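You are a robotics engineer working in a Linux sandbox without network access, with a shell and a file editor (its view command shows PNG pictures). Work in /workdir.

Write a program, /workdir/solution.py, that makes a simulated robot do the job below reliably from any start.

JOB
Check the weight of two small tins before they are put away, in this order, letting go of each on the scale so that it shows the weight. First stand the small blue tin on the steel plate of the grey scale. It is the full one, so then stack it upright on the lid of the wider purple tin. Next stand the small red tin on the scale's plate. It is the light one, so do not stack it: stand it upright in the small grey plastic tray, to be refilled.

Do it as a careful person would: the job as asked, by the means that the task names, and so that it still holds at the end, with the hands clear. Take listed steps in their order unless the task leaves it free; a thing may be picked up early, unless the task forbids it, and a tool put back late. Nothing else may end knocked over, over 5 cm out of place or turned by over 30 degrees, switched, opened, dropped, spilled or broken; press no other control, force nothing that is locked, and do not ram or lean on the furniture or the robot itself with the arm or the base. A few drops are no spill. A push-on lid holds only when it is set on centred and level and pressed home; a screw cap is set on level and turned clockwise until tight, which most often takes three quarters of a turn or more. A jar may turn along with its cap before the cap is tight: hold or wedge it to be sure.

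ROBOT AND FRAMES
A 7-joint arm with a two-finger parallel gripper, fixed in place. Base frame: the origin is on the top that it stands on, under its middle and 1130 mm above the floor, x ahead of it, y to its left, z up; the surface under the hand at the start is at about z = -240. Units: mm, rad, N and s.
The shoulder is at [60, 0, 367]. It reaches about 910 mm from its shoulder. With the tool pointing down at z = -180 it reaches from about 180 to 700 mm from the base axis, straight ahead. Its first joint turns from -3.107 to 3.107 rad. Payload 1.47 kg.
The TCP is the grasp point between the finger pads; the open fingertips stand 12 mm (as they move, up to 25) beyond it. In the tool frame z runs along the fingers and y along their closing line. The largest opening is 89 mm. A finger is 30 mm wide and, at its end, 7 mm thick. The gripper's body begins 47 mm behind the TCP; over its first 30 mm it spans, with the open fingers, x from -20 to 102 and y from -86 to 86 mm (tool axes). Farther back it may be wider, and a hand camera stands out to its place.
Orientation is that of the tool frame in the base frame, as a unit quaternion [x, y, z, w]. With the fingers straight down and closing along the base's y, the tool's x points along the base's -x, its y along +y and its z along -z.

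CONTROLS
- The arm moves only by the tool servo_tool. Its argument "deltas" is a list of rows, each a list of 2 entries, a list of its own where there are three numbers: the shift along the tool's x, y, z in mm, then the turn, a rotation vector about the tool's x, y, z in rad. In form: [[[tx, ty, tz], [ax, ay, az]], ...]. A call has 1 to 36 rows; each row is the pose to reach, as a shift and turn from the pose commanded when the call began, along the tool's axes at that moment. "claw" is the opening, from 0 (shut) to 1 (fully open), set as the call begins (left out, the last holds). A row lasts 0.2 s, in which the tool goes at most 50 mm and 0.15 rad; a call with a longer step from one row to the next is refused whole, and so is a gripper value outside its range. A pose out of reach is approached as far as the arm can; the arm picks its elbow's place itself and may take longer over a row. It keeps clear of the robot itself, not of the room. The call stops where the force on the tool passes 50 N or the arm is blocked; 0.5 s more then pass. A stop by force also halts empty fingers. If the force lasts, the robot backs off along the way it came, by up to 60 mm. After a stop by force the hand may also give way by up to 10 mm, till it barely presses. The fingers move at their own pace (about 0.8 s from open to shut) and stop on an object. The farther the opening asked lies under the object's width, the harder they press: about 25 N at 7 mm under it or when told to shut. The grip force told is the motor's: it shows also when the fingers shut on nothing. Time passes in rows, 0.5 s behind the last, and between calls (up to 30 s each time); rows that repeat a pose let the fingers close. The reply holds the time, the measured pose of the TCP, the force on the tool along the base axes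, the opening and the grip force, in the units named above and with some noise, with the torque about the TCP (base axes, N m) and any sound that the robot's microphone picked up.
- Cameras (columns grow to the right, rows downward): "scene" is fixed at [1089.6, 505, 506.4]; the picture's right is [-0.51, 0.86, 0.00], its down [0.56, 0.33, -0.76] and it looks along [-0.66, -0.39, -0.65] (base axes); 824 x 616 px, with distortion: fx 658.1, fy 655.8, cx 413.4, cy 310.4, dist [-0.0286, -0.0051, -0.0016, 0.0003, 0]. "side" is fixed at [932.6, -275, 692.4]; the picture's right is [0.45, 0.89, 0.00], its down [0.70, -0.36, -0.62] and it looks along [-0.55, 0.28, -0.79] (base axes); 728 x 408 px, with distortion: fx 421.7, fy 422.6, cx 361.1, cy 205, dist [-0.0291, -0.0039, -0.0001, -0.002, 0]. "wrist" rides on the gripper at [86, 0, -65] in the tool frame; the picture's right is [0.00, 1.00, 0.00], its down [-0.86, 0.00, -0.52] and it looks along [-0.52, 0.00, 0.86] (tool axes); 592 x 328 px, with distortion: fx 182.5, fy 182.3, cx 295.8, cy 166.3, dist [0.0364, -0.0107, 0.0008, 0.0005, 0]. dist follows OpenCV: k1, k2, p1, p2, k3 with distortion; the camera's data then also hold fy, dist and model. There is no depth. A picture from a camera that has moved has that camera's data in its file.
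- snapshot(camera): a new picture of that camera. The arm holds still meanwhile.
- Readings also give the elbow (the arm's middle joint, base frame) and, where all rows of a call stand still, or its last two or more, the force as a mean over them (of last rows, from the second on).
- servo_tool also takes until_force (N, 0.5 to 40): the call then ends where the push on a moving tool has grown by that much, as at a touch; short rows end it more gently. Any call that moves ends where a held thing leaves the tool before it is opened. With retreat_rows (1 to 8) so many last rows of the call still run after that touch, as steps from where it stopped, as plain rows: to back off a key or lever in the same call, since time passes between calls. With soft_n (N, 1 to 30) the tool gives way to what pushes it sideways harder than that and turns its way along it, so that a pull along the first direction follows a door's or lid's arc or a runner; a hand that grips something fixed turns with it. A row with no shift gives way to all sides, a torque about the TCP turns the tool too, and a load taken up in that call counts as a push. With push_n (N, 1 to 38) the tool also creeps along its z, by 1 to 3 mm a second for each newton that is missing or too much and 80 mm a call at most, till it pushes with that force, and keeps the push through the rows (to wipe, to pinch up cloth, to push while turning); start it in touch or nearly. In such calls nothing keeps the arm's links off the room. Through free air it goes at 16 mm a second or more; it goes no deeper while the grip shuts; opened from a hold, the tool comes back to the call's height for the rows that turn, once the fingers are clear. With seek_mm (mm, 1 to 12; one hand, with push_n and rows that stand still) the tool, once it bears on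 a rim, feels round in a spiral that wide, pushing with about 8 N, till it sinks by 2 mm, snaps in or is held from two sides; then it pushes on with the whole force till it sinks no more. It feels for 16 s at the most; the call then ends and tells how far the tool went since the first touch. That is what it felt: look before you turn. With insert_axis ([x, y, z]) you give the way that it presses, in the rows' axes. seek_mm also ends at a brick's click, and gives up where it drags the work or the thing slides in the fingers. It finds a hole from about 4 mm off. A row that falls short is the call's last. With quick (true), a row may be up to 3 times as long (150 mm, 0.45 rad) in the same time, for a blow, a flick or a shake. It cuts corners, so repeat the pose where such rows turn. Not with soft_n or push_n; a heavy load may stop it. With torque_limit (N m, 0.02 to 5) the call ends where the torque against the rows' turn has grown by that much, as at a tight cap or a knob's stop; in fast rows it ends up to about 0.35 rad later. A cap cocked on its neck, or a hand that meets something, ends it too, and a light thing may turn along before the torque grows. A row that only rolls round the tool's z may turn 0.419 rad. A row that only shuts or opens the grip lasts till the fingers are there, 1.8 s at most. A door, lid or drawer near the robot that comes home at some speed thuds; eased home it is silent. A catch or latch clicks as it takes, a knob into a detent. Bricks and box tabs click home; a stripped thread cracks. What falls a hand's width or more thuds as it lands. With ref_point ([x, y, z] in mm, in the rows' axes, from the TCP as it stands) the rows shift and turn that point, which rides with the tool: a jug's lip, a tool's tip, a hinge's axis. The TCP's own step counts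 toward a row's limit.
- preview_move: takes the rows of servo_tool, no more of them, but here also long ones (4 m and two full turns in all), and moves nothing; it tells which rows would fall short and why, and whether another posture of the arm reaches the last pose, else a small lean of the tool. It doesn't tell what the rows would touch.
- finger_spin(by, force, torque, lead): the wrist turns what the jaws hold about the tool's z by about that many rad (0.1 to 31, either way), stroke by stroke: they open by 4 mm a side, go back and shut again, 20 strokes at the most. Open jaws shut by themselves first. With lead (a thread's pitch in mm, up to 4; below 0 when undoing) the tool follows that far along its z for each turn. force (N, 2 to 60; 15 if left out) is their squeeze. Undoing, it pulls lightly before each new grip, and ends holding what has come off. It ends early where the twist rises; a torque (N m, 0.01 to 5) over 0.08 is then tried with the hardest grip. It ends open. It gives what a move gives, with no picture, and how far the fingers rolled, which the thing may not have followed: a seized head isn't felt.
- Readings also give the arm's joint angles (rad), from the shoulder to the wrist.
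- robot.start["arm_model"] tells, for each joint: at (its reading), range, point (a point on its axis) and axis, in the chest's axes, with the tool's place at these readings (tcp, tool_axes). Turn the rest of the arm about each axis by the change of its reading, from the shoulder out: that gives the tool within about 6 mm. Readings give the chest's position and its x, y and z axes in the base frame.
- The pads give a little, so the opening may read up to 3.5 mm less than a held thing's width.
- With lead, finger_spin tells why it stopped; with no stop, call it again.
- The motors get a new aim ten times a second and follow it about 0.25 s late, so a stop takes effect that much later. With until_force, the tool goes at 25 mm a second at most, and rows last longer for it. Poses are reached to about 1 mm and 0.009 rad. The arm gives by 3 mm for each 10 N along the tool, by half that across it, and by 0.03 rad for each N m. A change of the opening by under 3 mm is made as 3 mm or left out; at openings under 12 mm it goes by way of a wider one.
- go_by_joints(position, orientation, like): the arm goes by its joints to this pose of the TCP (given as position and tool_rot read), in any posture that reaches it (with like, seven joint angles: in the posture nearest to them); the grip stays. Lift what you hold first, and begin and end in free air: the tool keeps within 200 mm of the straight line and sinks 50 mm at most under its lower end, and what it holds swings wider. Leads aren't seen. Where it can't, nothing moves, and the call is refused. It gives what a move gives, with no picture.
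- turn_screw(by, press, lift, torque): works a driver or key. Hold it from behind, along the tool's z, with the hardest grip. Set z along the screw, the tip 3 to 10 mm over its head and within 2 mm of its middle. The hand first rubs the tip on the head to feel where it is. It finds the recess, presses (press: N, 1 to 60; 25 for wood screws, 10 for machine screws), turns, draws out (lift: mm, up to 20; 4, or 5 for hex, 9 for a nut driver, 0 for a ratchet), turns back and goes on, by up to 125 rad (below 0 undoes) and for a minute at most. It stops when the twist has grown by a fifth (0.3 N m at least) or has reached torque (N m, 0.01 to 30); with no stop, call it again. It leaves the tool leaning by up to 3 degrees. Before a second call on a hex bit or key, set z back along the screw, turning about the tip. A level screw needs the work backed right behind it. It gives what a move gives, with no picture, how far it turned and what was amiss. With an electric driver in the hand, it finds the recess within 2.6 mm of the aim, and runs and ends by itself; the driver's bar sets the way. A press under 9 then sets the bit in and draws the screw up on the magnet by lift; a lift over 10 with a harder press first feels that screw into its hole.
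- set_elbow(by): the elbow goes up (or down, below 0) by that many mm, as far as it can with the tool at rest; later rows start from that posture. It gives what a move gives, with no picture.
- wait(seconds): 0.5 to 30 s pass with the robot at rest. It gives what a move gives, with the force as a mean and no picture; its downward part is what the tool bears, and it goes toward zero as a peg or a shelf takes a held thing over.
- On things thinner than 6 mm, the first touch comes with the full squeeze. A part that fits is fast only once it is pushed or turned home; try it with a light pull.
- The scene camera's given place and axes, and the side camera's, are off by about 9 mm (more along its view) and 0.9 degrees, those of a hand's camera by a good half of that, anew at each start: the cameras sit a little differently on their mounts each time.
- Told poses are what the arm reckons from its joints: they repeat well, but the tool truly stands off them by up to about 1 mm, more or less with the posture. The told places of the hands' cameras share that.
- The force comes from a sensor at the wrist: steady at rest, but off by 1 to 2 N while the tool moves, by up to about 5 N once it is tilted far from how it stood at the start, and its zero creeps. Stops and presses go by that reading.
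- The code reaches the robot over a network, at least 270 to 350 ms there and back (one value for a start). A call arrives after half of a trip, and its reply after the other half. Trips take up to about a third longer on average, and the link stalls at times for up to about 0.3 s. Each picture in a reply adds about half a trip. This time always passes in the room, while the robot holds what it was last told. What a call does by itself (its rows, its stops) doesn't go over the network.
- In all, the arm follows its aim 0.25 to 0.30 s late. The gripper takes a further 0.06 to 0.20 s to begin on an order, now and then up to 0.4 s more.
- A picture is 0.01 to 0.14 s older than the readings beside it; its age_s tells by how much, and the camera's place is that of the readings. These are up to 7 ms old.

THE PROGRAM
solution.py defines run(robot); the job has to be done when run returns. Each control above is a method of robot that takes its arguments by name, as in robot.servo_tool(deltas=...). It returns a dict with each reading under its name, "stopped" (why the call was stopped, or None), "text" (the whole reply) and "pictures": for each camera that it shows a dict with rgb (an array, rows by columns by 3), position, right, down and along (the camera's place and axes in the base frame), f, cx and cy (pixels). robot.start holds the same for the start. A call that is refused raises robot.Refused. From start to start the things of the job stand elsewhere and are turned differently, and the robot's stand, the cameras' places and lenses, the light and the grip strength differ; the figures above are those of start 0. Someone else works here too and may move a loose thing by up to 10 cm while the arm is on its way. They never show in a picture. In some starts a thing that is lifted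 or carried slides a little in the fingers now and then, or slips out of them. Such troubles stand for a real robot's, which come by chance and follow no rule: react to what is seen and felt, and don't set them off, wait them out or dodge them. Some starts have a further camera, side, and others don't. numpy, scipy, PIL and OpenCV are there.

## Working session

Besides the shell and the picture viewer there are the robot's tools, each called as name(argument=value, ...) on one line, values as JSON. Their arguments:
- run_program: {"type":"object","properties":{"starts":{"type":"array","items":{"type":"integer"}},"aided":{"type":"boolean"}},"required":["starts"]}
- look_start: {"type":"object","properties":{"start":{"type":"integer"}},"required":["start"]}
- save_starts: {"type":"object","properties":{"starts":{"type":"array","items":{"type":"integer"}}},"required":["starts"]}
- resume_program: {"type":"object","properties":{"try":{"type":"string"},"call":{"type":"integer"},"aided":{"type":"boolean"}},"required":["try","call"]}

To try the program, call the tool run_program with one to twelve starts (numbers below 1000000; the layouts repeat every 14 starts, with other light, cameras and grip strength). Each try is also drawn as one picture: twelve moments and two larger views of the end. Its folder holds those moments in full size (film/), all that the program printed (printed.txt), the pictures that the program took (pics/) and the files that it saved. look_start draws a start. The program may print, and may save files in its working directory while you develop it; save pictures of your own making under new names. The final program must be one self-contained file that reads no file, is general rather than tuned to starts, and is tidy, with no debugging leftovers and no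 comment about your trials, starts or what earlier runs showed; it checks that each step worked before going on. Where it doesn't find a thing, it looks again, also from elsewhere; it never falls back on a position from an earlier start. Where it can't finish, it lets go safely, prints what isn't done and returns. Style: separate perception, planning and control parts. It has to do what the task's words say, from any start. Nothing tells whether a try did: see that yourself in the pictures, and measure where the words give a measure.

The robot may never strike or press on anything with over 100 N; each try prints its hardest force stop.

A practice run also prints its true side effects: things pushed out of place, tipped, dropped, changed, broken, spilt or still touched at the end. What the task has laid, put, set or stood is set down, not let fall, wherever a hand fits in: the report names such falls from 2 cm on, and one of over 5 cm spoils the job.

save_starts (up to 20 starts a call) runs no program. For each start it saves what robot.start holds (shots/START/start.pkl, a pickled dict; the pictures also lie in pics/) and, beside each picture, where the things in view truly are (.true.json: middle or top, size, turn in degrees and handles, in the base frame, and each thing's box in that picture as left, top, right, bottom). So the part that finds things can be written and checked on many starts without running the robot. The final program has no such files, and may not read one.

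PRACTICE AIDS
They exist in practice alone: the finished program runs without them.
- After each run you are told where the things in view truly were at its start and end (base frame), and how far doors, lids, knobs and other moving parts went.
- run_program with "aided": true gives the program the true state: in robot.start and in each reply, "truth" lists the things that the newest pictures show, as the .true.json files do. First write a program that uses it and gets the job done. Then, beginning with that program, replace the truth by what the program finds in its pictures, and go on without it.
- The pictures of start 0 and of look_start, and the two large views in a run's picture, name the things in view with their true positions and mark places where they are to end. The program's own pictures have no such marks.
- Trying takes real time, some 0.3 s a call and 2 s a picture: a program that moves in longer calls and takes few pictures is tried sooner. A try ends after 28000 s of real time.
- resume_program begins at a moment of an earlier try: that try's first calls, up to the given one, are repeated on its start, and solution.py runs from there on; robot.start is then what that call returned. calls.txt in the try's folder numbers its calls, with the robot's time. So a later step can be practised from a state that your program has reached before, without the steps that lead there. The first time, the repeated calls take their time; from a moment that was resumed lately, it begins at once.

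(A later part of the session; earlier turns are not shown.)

View /workdir/pics/m0.png

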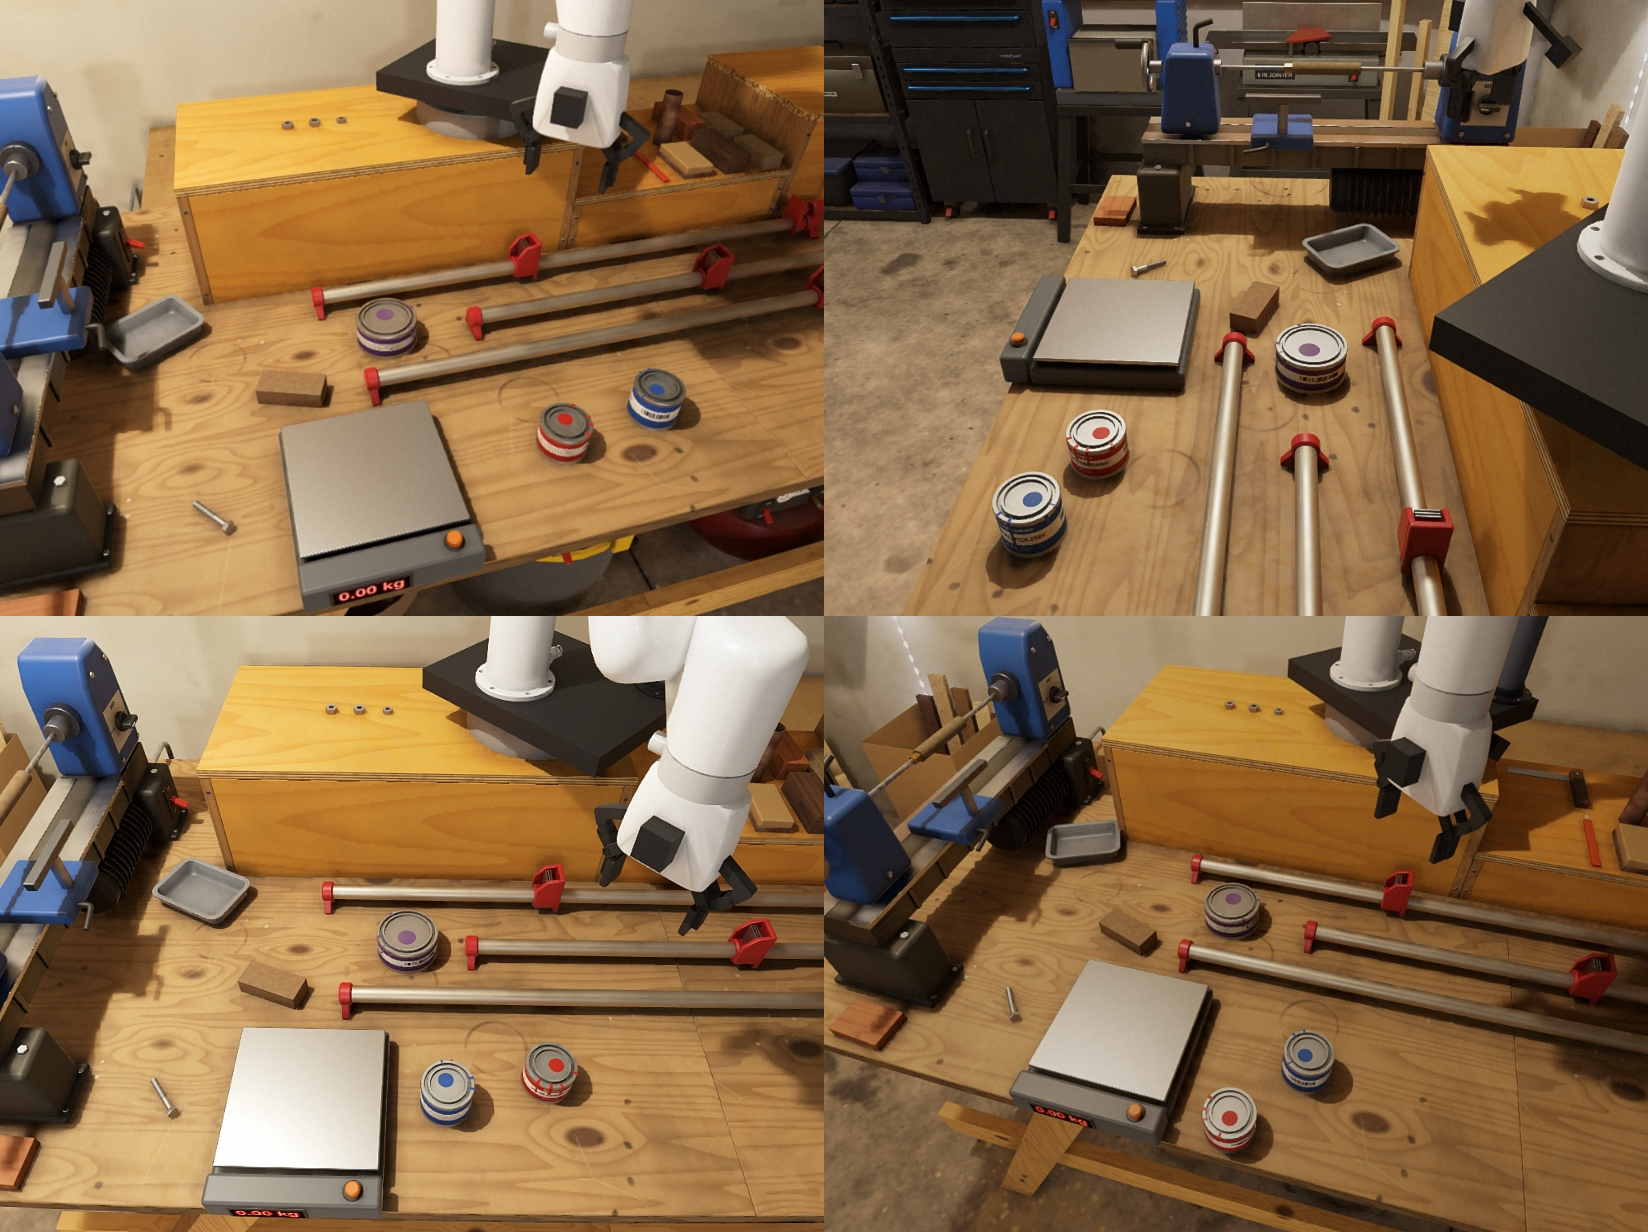

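View /workdir/pics/m4.png

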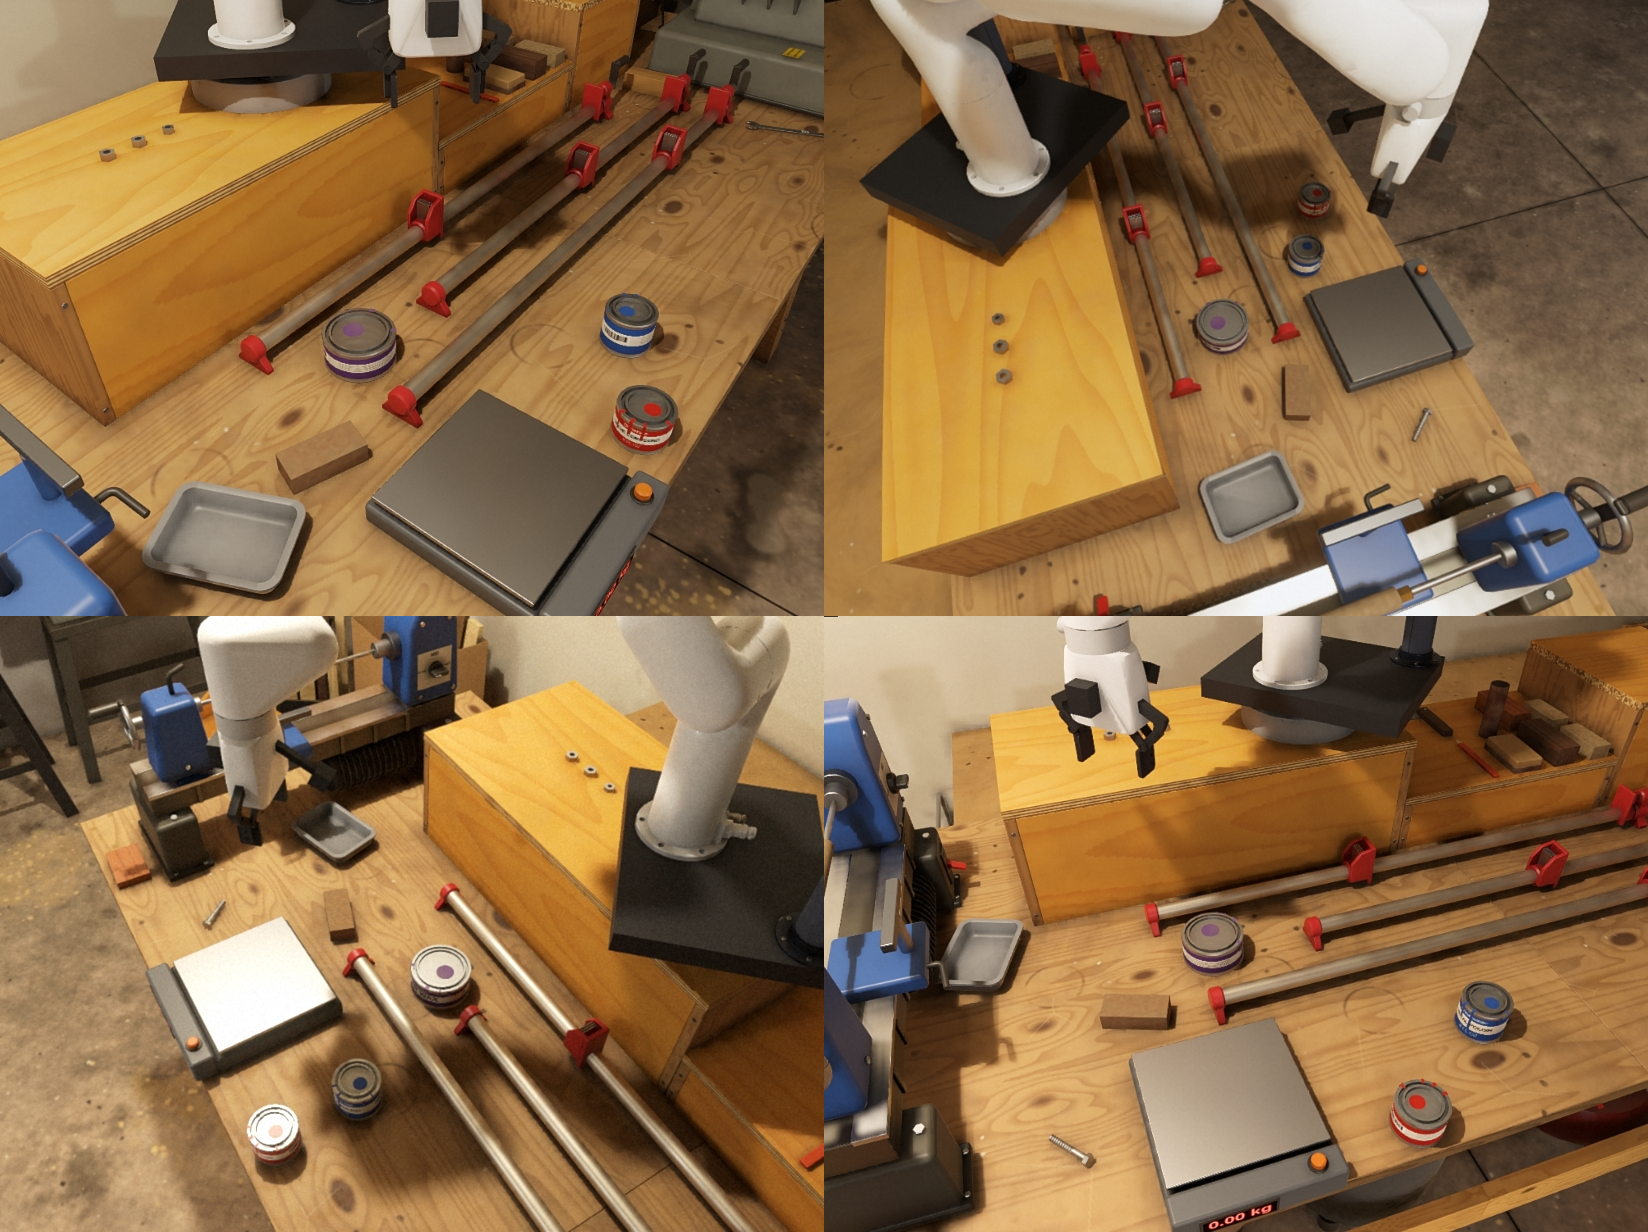

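View /workdir/pics/m8.png

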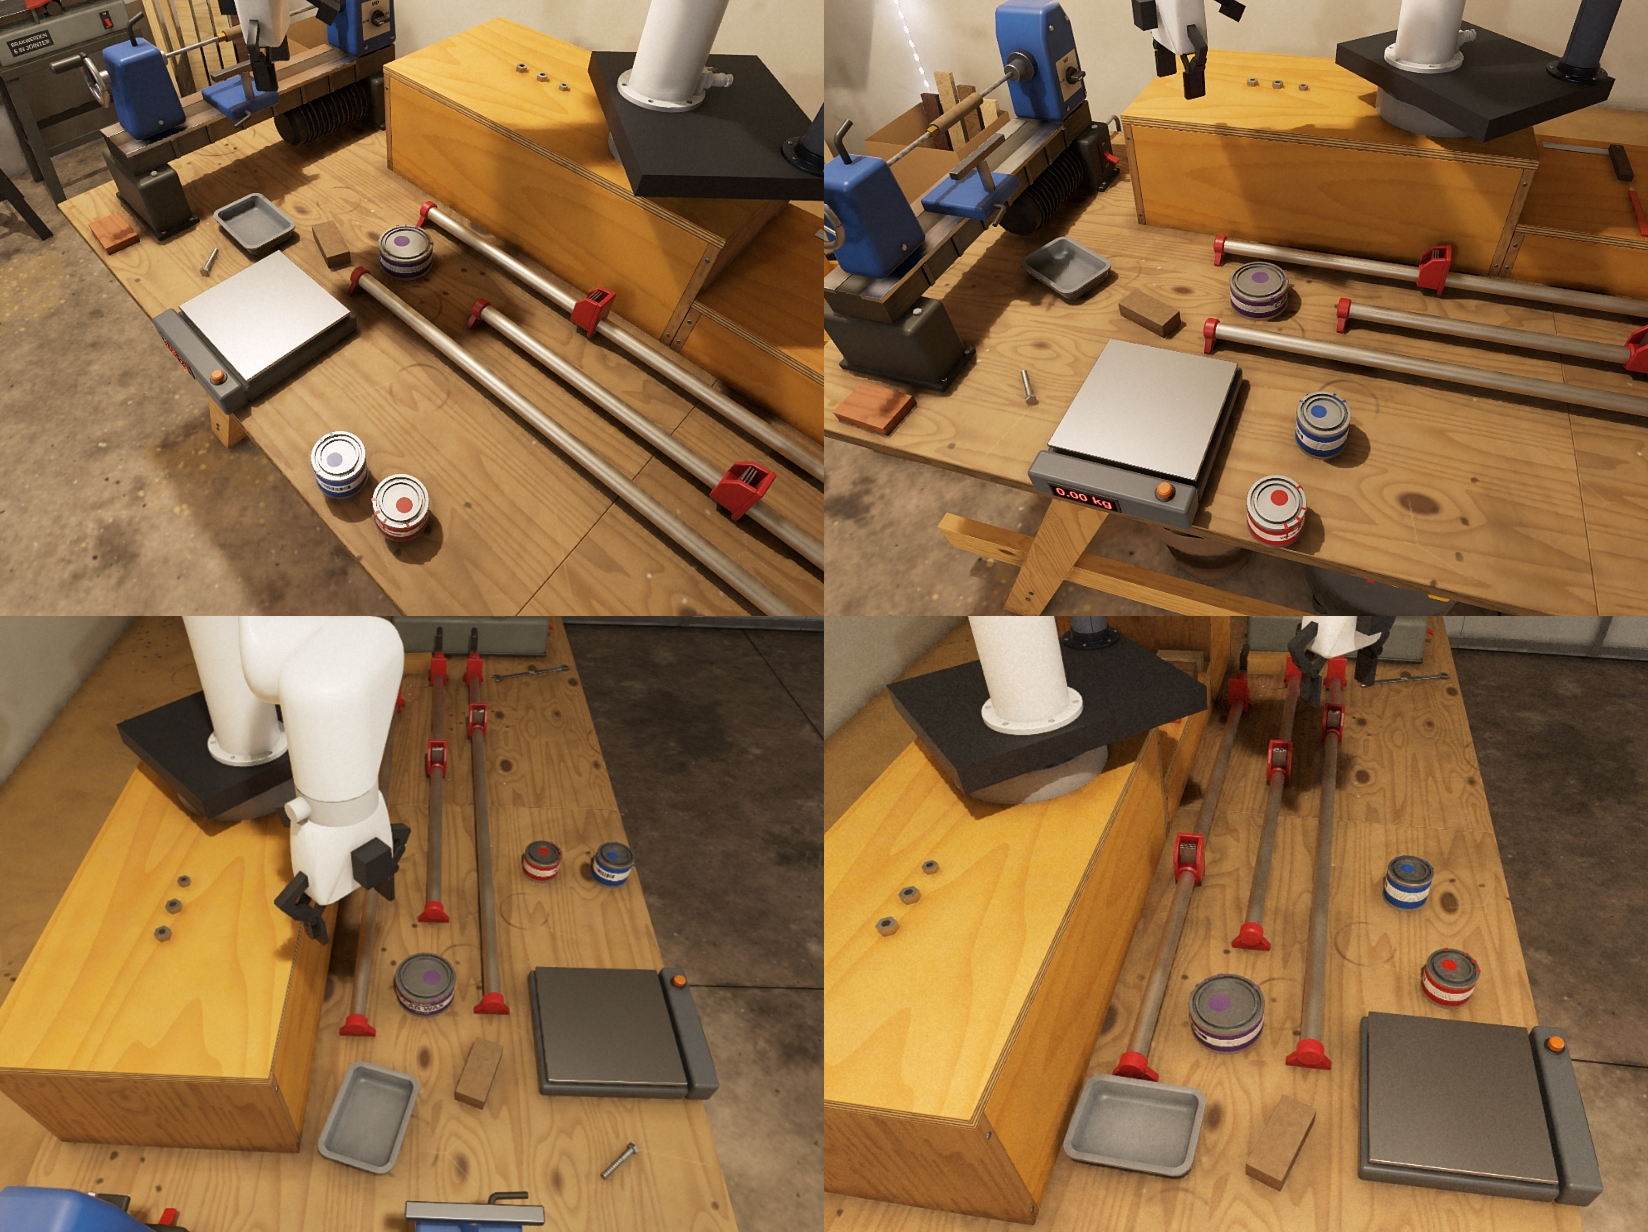

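View /workdir/pics/m12.png

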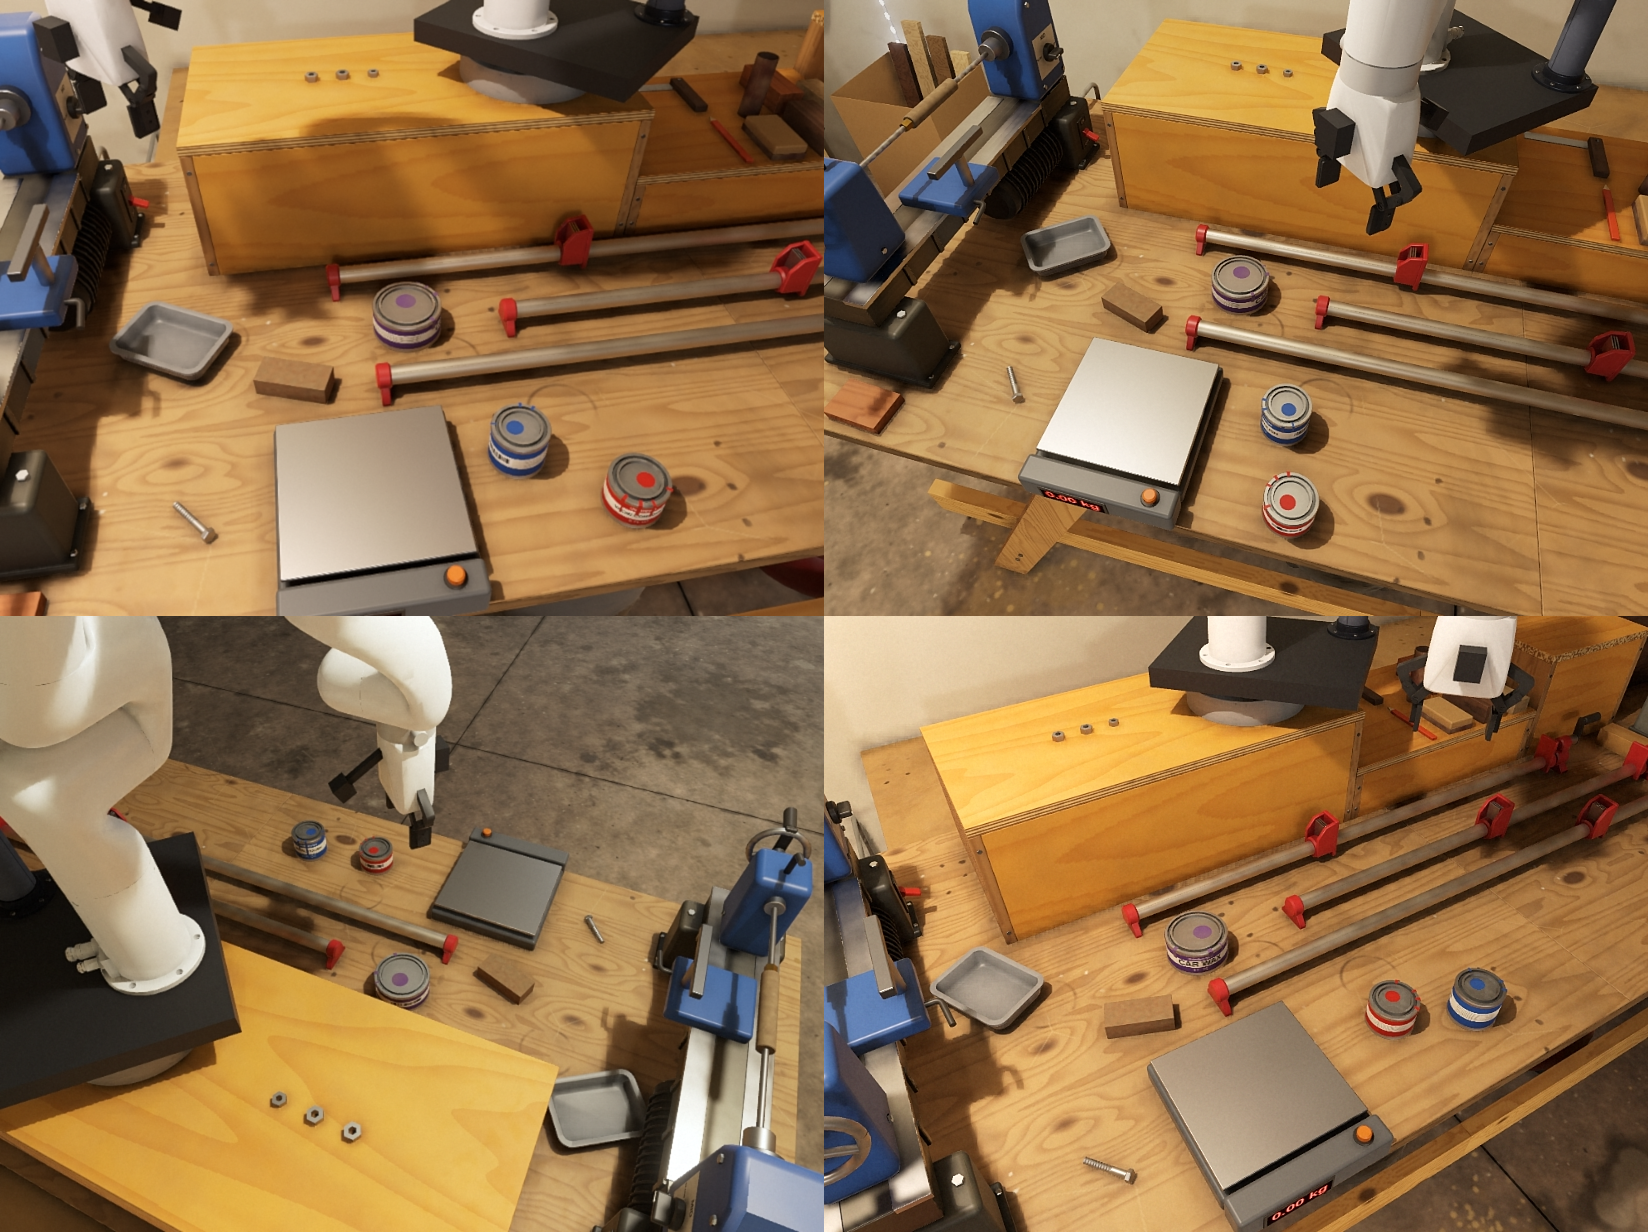

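```bash
cd /workdir; python3 -c "
from PIL import Image
crops=[(5,(470,40,690,260)),(6,(160,40,380,260)),(14,(300,50,520,270)),(2,(570,90,790,310)),(10,(230,130,450,350)),(3,(510,40,730,260))]
im=Image.new('RGB',(1500,1000))
for i,(s,b) in enumerate(crops):
    im.paste(Image.open(f'shots/{s}/pics/000_scene.png').crop(b).resize((500,500),Image.LANCZOS),((i%3)*500,(i//3)*500))
im.save('pics/hand.png')
im=Image.new('RGB',(592*3,328*4))
for i in range(12):
    im.paste(Image.open(f'shots/{i+1}/pics/000_wrist.png'),((i%3)*592,(i//3)*328))
im.save('pics/wr.png')
"
cat > kin.py <<'E'
import numpy as np,pickle
from scipy.spatial.transform import Rotation as Rot
from scipy.optimize import least_squares
d=pickle.load(open('shots/0/start.pkl','rb'));M=d['arm_model'];chest=np.array(d['chest position'])
P=np.array(M['point']);A=np.array(M['axis']);A/=np.linalg.norm(A,axis=1)[:,None];at=np.array(M['at']);rg=np.array(M['range'])
def fk(q):
    R=np.eye(3);t=np.zeros(3);pts=[]
    for p,a,dq in zip(P,A,q-at):
        pts.append(R@p+t+chest)
        r=Rot.from_rotvec(a*dq).as_matrix()
        t=t+R@(p-r@p);R=R@r
    return R@np.array(M['tcp'])+t+chest,R@np.array(M['tool_axes']).T,np.array(pts)
def pose(yaw,tilt):
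    x=np.array([np.cos(yaw)*np.cos(tilt),np.sin(yaw)*np.cos(tilt),np.sin(tilt)])
    z=np.array([np.cos(yaw)*np.sin(tilt),np.sin(yaw)*np.sin(tilt),-np.cos(tilt)])
    return np.c_[x,np.cross(z,x),z]
def ik(p,R,q0=None):
    if q0 is None:q0=np.array([np.arctan2(p[1],p[0]-60),1.0,0,1.8,0,.8,0])
    def f(q):
        a,b,_=fk(q);return np.r_[a-p,300*Rot.from_matrix(b@R.T).as_rotvec(),0.01*q[2]]
    r=least_squares(f,q0,bounds=(rg[:,0]+.02,rg[:,1]-.02));return r.x,np.linalg.norm(r.fun[:6])
if __name__=='__main__':
    np.set_printoptions(precision=2,suppress=True,linewidth=150)
    print(fk(np.zeros(7)))
    for z in (-205,-160,-100,0):
      for tilt in (0,10,15,20,25,30,40):
        best=None
        for r in range(560,900,5):
            q,e=ik(np.array([60.+r,0,z]),pose(0,np.radians(tilt)))
            if e<.5:best=(r,q)
            else:break
        print(z,tilt,best)
E
python3 kin.py
```

```text
(array([ -40.85,   -0.23, 1249.1 ]), array([[-1.,  0.,  0.],
       [-0., -1., -0.],
       [ 0., -0.,  1.]]), array([[  60.1 ,   -0.2 ,  366.8 ],
       [  60.1 ,   -0.2 ,  366.8 ],
       [  60.13,   -0.17,  659.81],
       [ 112.58,   -0.15,  659.83],
       [  35.03,   -0.23, 1002.31],
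       [  35.03,   -0.23, 1002.31],
       [ -40.92,   -0.2 , 1099.3 ]]))
-205 0 (635, array([ 0.  ,  1.83,  0.  ,  0.57, -0.  ,  0.75,  0.  ]))
-205 10 (665, array([ 0.  ,  1.84,  0.  ,  0.61, -0.  ,  0.52,  0.  ]))
-205 15 (680, array([ 0.  ,  1.9 ,  0.  ,  0.53, -0.  ,  0.45,  0.  ]))
-205 20 (690, array([ 0.  ,  1.92,  0.  ,  0.53, -0.  ,  0.34,  0.  ]))
-205 25 (695, array([ 0.  ,  1.92, -0.  ,  0.6 , -0.  ,  0.19,  0.  ]))
-205 30 (700, array([ 0.  ,  1.96,  0.  ,  0.58, -0.  ,  0.08,  0.  ]))
-205 40 (695, array([ 0.  ,  2.  , -0.  ,  0.64,  0.  , -0.2 , -0.  ]))
-160 0 (660, array([ 0.  ,  1.77,  0.  ,  0.52, -0.  ,  0.85,  0.  ]))
-160 10 (695, array([ 0.  ,  1.87, -0.  ,  0.4 ,  0.  ,  0.7 ,  0.  ]))
-160 15 (705, array([ 0.  ,  1.79,  0.  ,  0.59, -0.  ,  0.5 ,  0.  ]))
-160 20 (720, array([ 0.  ,  1.91, -0.  ,  0.4 ,  0.  ,  0.48,  0.  ]))
-160 25 (725, array([ 0.  ,  1.83,  0.  ,  0.6 , -0.  ,  0.27,  0.  ]))
-160 30 (735, array([ 0.  ,  1.97, -0.  ,  0.4 ,  0.  ,  0.25,  0.  ]))
-160 40 (735, array([-0.  ,  1.94, -0.  ,  0.57, -0.02, -0.07,  0.01]))
-100 0 (685, array([ 0.  ,  1.67,  0.  ,  0.53, -0.  ,  0.94,  0.  ]))
-100 10 (720, array([ 0.  ,  1.69,  0.  ,  0.54, -0.  ,  0.73,  0.  ]))
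-100 15 (735, array([ 0.  ,  1.71,  0.  ,  0.55, -0.  ,  0.63,  0.  ]))
-100 20 (750, array([ 0.  ,  1.81, -0.  ,  0.4 ,  0.  ,  0.59,  0.  ]))
-100 25 (760, array([ 0.  ,  1.78,  0.  ,  0.49, -0.  ,  0.43,  0.  ]))
-100 30 (765, array([ 0.  ,  1.75,  0.  ,  0.61, -0.  ,  0.26,  0.  ]))
-100 40 (775, array([ 0.  ,  1.83, -0.  ,  0.57, -0.  ,  0.04,  0.  ]))
0 0 (710, array([ 0.  ,  1.47,  0.  ,  0.61, -0.  ,  1.06,  0.  ]))
0 10 (750, array([ 0.  ,  1.52,  0.  ,  0.55, -0.  ,  0.89,  0.  ]))
0 15 (765, array([ 0.  ,  1.51,  0.  ,  0.62, -0.  ,  0.75,  0.  ]))
0 20 (785, array([ 0.  ,  1.64, -0.  ,  0.4 ,  0.  ,  0.75,  0.  ]))
0 25 (795, array([ 0.  ,  1.57,  0.  ,  0.59, -0.  ,  0.55,  0.  ]))
0 30 (805, array([ 0.  ,  1.57,  0.  ,  0.63, -0.  ,  0.42,  0.  ]))
0 40 (825, array([ 0.  ,  1.75, -0.  ,  0.4 ,  0.  ,  0.29,  0.  ]))
```

View /workdir/pics/hand.png

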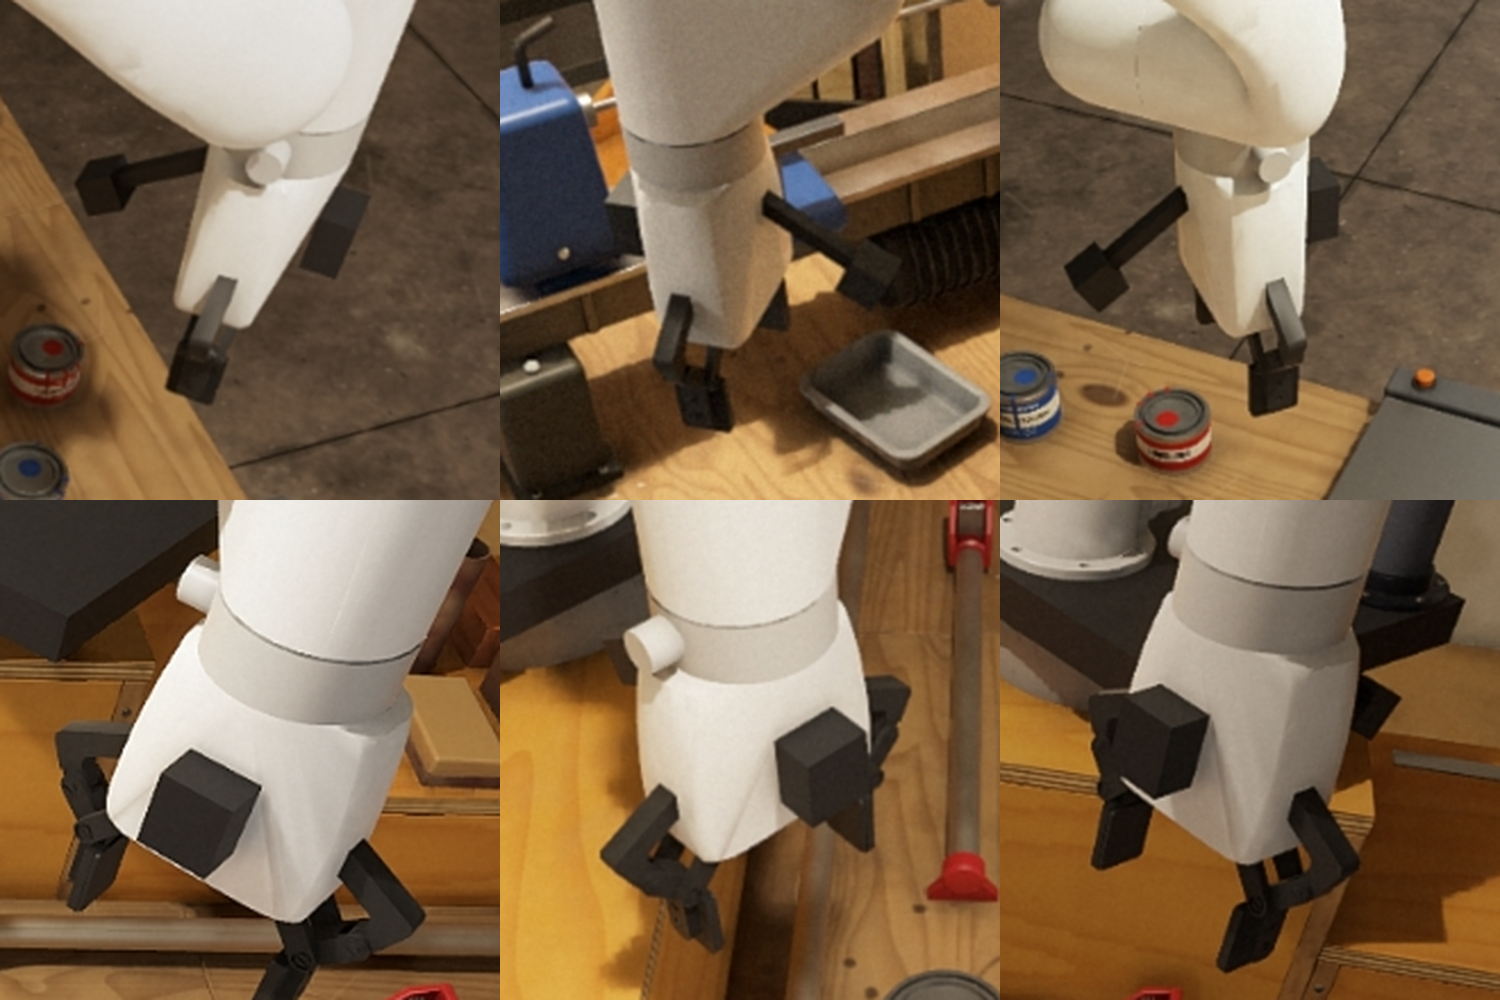

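View /workdir/pics/wr.png

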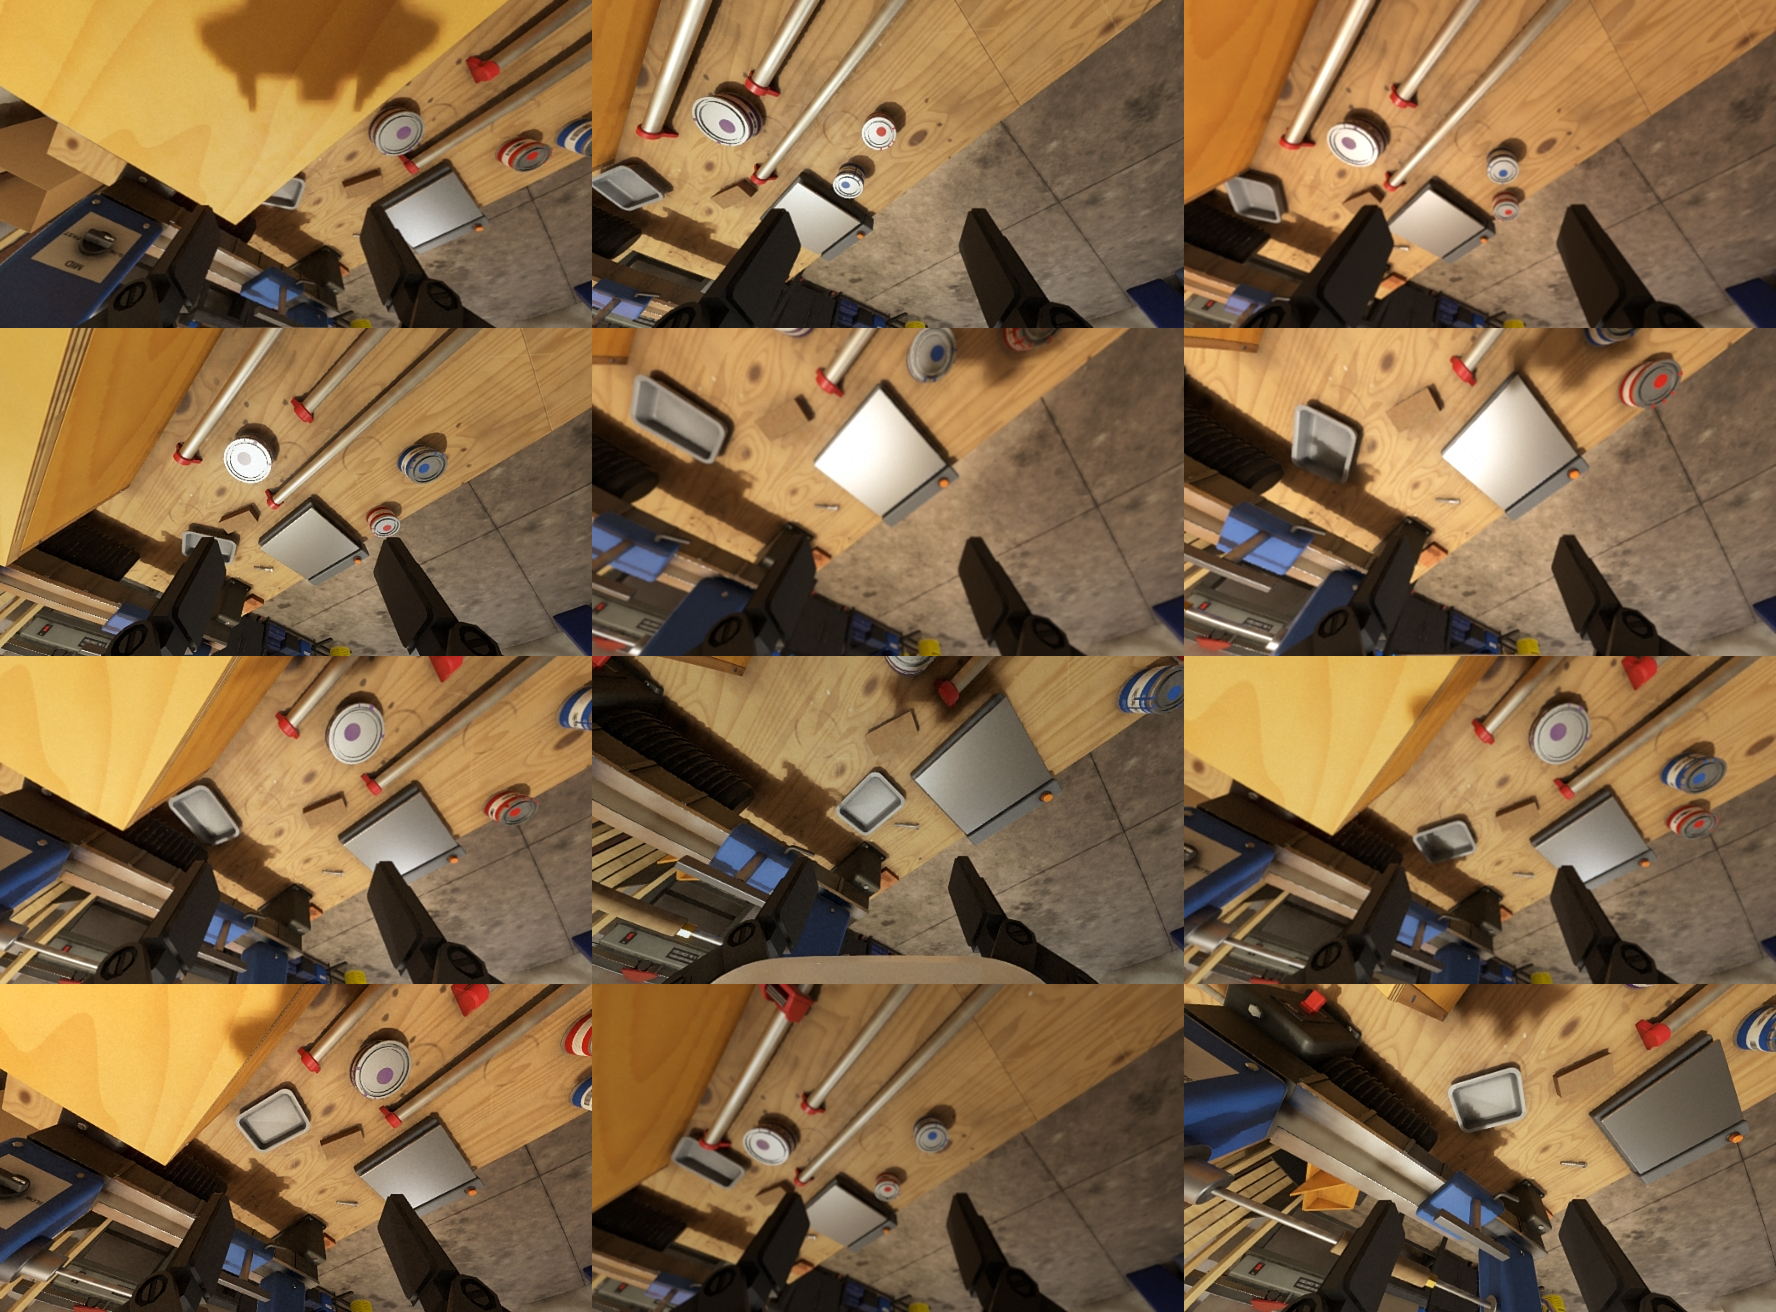

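```bash
cd /workdir; mkdir -p exp; cat > exp/lib.py <<'E'
import numpy as np, pickle, time
from scipy.spatial.transform import Rotation as Rot, Slerp
np.set_printoptions(precision=2,suppress=True,linewidth=150)
def pose(yaw,tilt):
    x=np.array([np.cos(yaw)*np.cos(tilt),np.sin(yaw)*np.cos(tilt),np.sin(tilt)])
    z=np.array([np.cos(yaw)*np.sin(tilt),np.sin(yaw)*np.sin(tilt),-np.cos(tilt)])
    return np.c_[x,np.cross(z,x),z]
def az(p): return np.arctan2(p[1],p[0]-60)
class A:
    def __init__(s,robot):
        s.r=robot;s.last=robot.start;s.log=[('start',robot.start)];s.truth={}
        s.note(robot.start)
    def note(s,r):
        s.last=r
        for t in r.get('truth',[]) or []: s.truth[t['name']]=t
    @property
    def p(s): return np.array(s.last['position'])
    @property
    def R(s): return Rot.from_quat(s.last['tool_rot']).as_matrix()
    def rows(s,p,R,step=40,ang=.12):
        d=s.R.T@(np.array(p)-s.p);w=Rot.from_matrix(s.R.T@R).as_rotvec()
        n=int(max(1,np.ceil(np.linalg.norm(d)/step),np.ceil(np.linalg.norm(w)/ang)))
        return [[(d*k/n).tolist(),(w*k/n).tolist()] for k in range(1,n+1)]
    def call(s,name,tag='',**k):
        t=time.time()
        r=getattr(s.r,name)(**k);s.note(r)
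        print(name,tag,'real %.1f'%(time.time()-t),'t',r.get('time'),'p',r.get('position'),'F',r.get('contact_force'),'T',r.get('ft_torque'),'op',r.get('opening'),r.get('grasp_force'),'q',r.get('joint angles'),'stop',r.get('stopped'),list(r.get('pictures',{})))
        return r
    def move(s,p,R,step=40,tag='',**k):
        rows=s.rows(p,R,step)
        if len(rows)>36: 
            s.call('servo_tool',deltas=rows[:30]); return s.move(p,R,step,tag,**k)
        r=s.call('servo_tool',tag+' goal %s'%np.array(p),deltas=rows,**k);return r
    def snap(s,tag,cam='wrist'):
        r=s.call('snapshot',tag,camera=cam)
        d=dict(r);d['pictures']={c:{k:v for k,v in dict(p).items()} for c,p in r['pictures'].items()}
        d['alltruth']=dict(s.truth)
        s.log.append((tag,d));return r
    def flip(s):
        q7=s.last['joint angles'][6]
        n=int(np.ceil(abs(q7)/.3))
        s.call('servo_tool',deltas=[[[0,0,0],[0,0,-q7*k/n]] for k in range(1,n+1)])
    def save(s):
        pickle.dump(s.log[1:],open('log.pkl','wb'))
E
cat > exp/e1.py <<'E'
def run(robot):
    a=A(robot)
    print(robot.start.keys())
    a.flip()
    print(a.last['text'])
    red=np.array(a.truth['tin of valve compound']['centre']);blue=np.array(a.truth['tin of metal polish']['centre'])
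    y=az(red);u=np.array([np.cos(y),np.sin(y),0])
    a.move([60,0,-20]+u*560,pose(y,0));a.snap('high')
    for tilt in (20,30,35,40):
        for r in (680,690,695,700,705,710):
            try:
                o=robot.preview_move(deltas=a.rows([60,0,-200]+u*r,pose(y,np.radians(tilt)),200,.5))
                print(tilt,r,o['text'] if r!=680 or tilt!=20 else o)
            except robot.Refused as e: print('ref',e)
    a.move([60,0,-80]+u*640,pose(y,np.radians(30)));a.snap('red1')
    a.move([60,0,-140]+u*680,pose(y,np.radians(33)));a.snap('red2')
    a.move([60,0,-200]+u*700,pose(y,np.radians(33)),step=10,until_force=8);a.snap('red3');a.snap('red3s','scene')
    print(a.last['text'])
    a.call('servo_tool',deltas=[[[0,0,0],[0,0,0]]],claw=0.6)
    print(a.last['text'])
    a.snap('red4');a.snap('red4s','scene')
    a.call('wait',seconds=1)
    a.move(a.p+[0,0,40],a.R,step=10);a.call('wait',seconds=1);a.snap('red5');a.snap('red5s','scene')
    a.move(a.p-u*30,a.R,step=10)
    a.move(a.p+[0,0,-50],a.R,step=4,until_force=4);print(a.last['text']);a.call('wait',seconds=1);
    a.call('servo_tool',deltas=[[[0,0,0],[0,0,0]]],claw=1)
    a.snap('red6')
    a.move(a.p+[0,0,100],a.R)
    y=az(blue);u=np.array([np.cos(y),np.sin(y),0])
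    a.move(blue*[1,1,0]+[0,0,-100],pose(y,0));a.snap('blue1')
    a.move(blue*[1,1,0]+[0,0,-150],pose(y,0));a.snap('blue2')
    a.move(blue*[1,1,0]+[0,0,-203],pose(y,0),step=10,until_force=8);a.snap('blue3')
    a.call('wait',seconds=1)
    a.call('servo_tool',deltas=[[[0,0,0],[0,0,0]]],claw=0.6);a.snap('blue4');a.snap('blue4s','scene')
    a.move(a.p+[0,0,80],a.R,step=15);a.call('wait',seconds=1);a.snap('blue5')
    sc=np.array(a.truth['scale pan']['top']);y=az(sc);u=np.array([np.cos(y),np.sin(y),0])
    a.move(sc-u*20+[0,0,70],pose(y,0));a.snap('sc1')
    a.move(sc-u*20+[0,0,30],pose(y,0),step=4,until_force=4);print(a.last['text']);a.call('wait',seconds=1)
    a.call('servo_tool',deltas=[[[0,0,0],[0,0,0]]],claw=1)
    a.move(a.p+[0,0,60],a.R);a.snap('sc2');a.snap('sc2s','scene')
    a.save()
E
cat exp/lib.py exp/e1.py > solution.py
```

```text
(no output)
```

run_program(starts=[3], aided=true)

```text
start 3: the program crashed; ended at 6 s after 3 calls; force stops 0; side effects: none; picture: runs/002_start3/film.png
truly, at the start (base frame, mm): tin of metal polish middle [462.0, 449.0, -210.0], turned 7.0 degrees; scale pan top [672.0, 262.0, -194.0], turned 135.0 degrees; tin of car wax middle [403.0, 120.0, -215.0], turned -135.0 degrees; tin of valve compound middle [602.0, 468.0, -215.0], turned 63.0 degrees; screw tray top [571.0, -218.0, -236.0], turned -20.0 degrees; middle pipe clamp tail stop middle [124.0, 251.0, -198.0], slid to 0.0 (shut 0.0, open 540.0)
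truly, at the end (base frame, mm): tin of metal polish middle [462.0, 449.0, -210.0], turned 7.0 degrees; scale pan top [672.0, 262.0, -194.0], turned 135.0 degrees; tin of car wax middle [403.0, 120.0, -215.0], turned -135.0 degrees; tin of valve compound middle [602.0, 468.0, -215.0], turned 63.0 degrees; screw tray top [571.0, -218.0, -236.0], turned -20.0 degrees; scale plate middle [672.0, 262.0, -197.0], slid to 0.4 (shut 0.0, open 8.0); tare button middle [711.0, 407.0, -184.0], slid to -0.0 (shut 0.0, open 6.0); bench scale middle [686.0, 276.0, -216.0], turned 135.0 degrees; sanding blank middle [587.0, 64.0, -225.0], turned -65.0 degrees; middle pipe clamp tail stop middle [124.0, 251.0, -198.0], slid to 0.0 (shut 0.0, open 540.0)
truly, parts that move: middle pipe clamp tail stop slides from 0 (shut) to 540 (open) mm: 0 at the start, 0 to 0 on the way, 0 at the end; scale plate slides from 0 (shut) to 8 (open) mm: 0.4 at the start, 0.4 to 0.4 on the way, 0.4 at the end; tare button slides from 0 (shut) to 6 (open) mm: -0 at the start, -0 to -0 on the way, -0 at the end
dict_keys(['stopped', 'text', 'time', 'position', 'tool_rot', 'contact_force', 'ft_torque', 'opening', 'grasp_force', 'joint angles', 'elbow', 'chest position', 'chest axes', 'truth', 'pictures', 'arm_model'])
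servo_tool  real 6.3 t 2.2 p [308.6, 394.2, 120.1] F [0.2, -0.5, -0.1] T [0.07, 0.02, 0.0] op 88.9 0.1 q [1.279, 0.365, -0.262, 2.26, 0.185, 0.532, -0.178] stop None []
time: 2.2
position: [308.6, 394.2, 120.1]
tool_rot: [0.865, 0.502, 0.0, -0.001]
contact_force: [0.2, -0.5, -0.1]
ft_torque: [0.07, 0.02, 0.0]
opening: 88.9
grasp_force: 0.1
joint angles: [1.279, 0.365, -0.262, 2.26, 0.185, 0.532, -0.178]
elbow: [117.0, 141.9, 623.0]
joints allow a turn about the tool's z of: [3.665, -3.665]
chest position: [0.0, -0.1, 366.9]
chest axes: [[1.0, 0.0, 0.0], [0.0, 1.0, 0.0], [0.0, 0.0, 1.0]]
servo_tool  goal [483.86 365.99 -20.  ] real 8.0 t 5.1 p [483.0, 367.5, -18.9] F [0.1, 0.0, 0.0] T [0.01, 0.02, 0.0] op 88.9 0.1 q [0.937, 0.944, -0.22, 1.754, 0.384, 0.487, -0.255] stop None []
snapshot high real 2.6 t None p None F None T None op None None q None stop None ['wrist']
Traceback (most recent call last):
  File "solution.py", line 56, in run
    o=robot.preview_move(deltas=a.rows([60,0,-200]+u*r,pose(y,np.radians(tilt)),200,.5))
                                ~~~~~~^^^^^^^^^^^^^^^^^^^^^^^^^^^^^^^^^^^^^^^^^^^^^^^^^
  File "solution.py", line 21, in rows
    d=s.R.T@(np.array(p)-s.p);w=Rot.from_matrix(s.R.T@R).as_rotvec()
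      ^^^
  File "solution.py", line 19, in R
    def R(s): return Rot.from_quat(s.last['tool_rot']).as_matrix()
                                   ~~~~~~^^^^^^^^^^^^
KeyError: 'tool_rot'
```

```bash
cd /workdir; python3 - <<'E'
s=open('exp/lib.py').read()
s=s.replace("        s.last=r\n","        if 'tool_rot' in r: s.last=r\n")
s=s.replace("d['alltruth']=dict(s.truth)","d['alltruth']=dict(s.truth);d['reading']={k:v for k,v in s.last.items() if k!='pictures'}")
open('exp/lib.py','w').write(s)
E
cat exp/lib.py exp/e1.py > solution.py; ls runs/* runs/*/*
```

```text
runs/002_start3/calls.txt
runs/002_start3/film.png
runs/002_start3/printed.txt
runs/002_start3/solution.py

runs/002_start3:
calls.txt
film
film.png
pics
printed.txt
solution.py

runs/002_start3/film:
00_0s.png
01_0s.png
02_0s.png
03_5s.png
04_5s.png
05_5s.png
06_5s.png
07_5s.png
08_5s.png
09_6s.png
10_6s.png
11_6s.png

runs/002_start3/pics:
000_scene.json
000_scene.png
000_side.json
000_side.png
000_wrist.json
000_wrist.png
004_wrist.json
004_wrist.png
```

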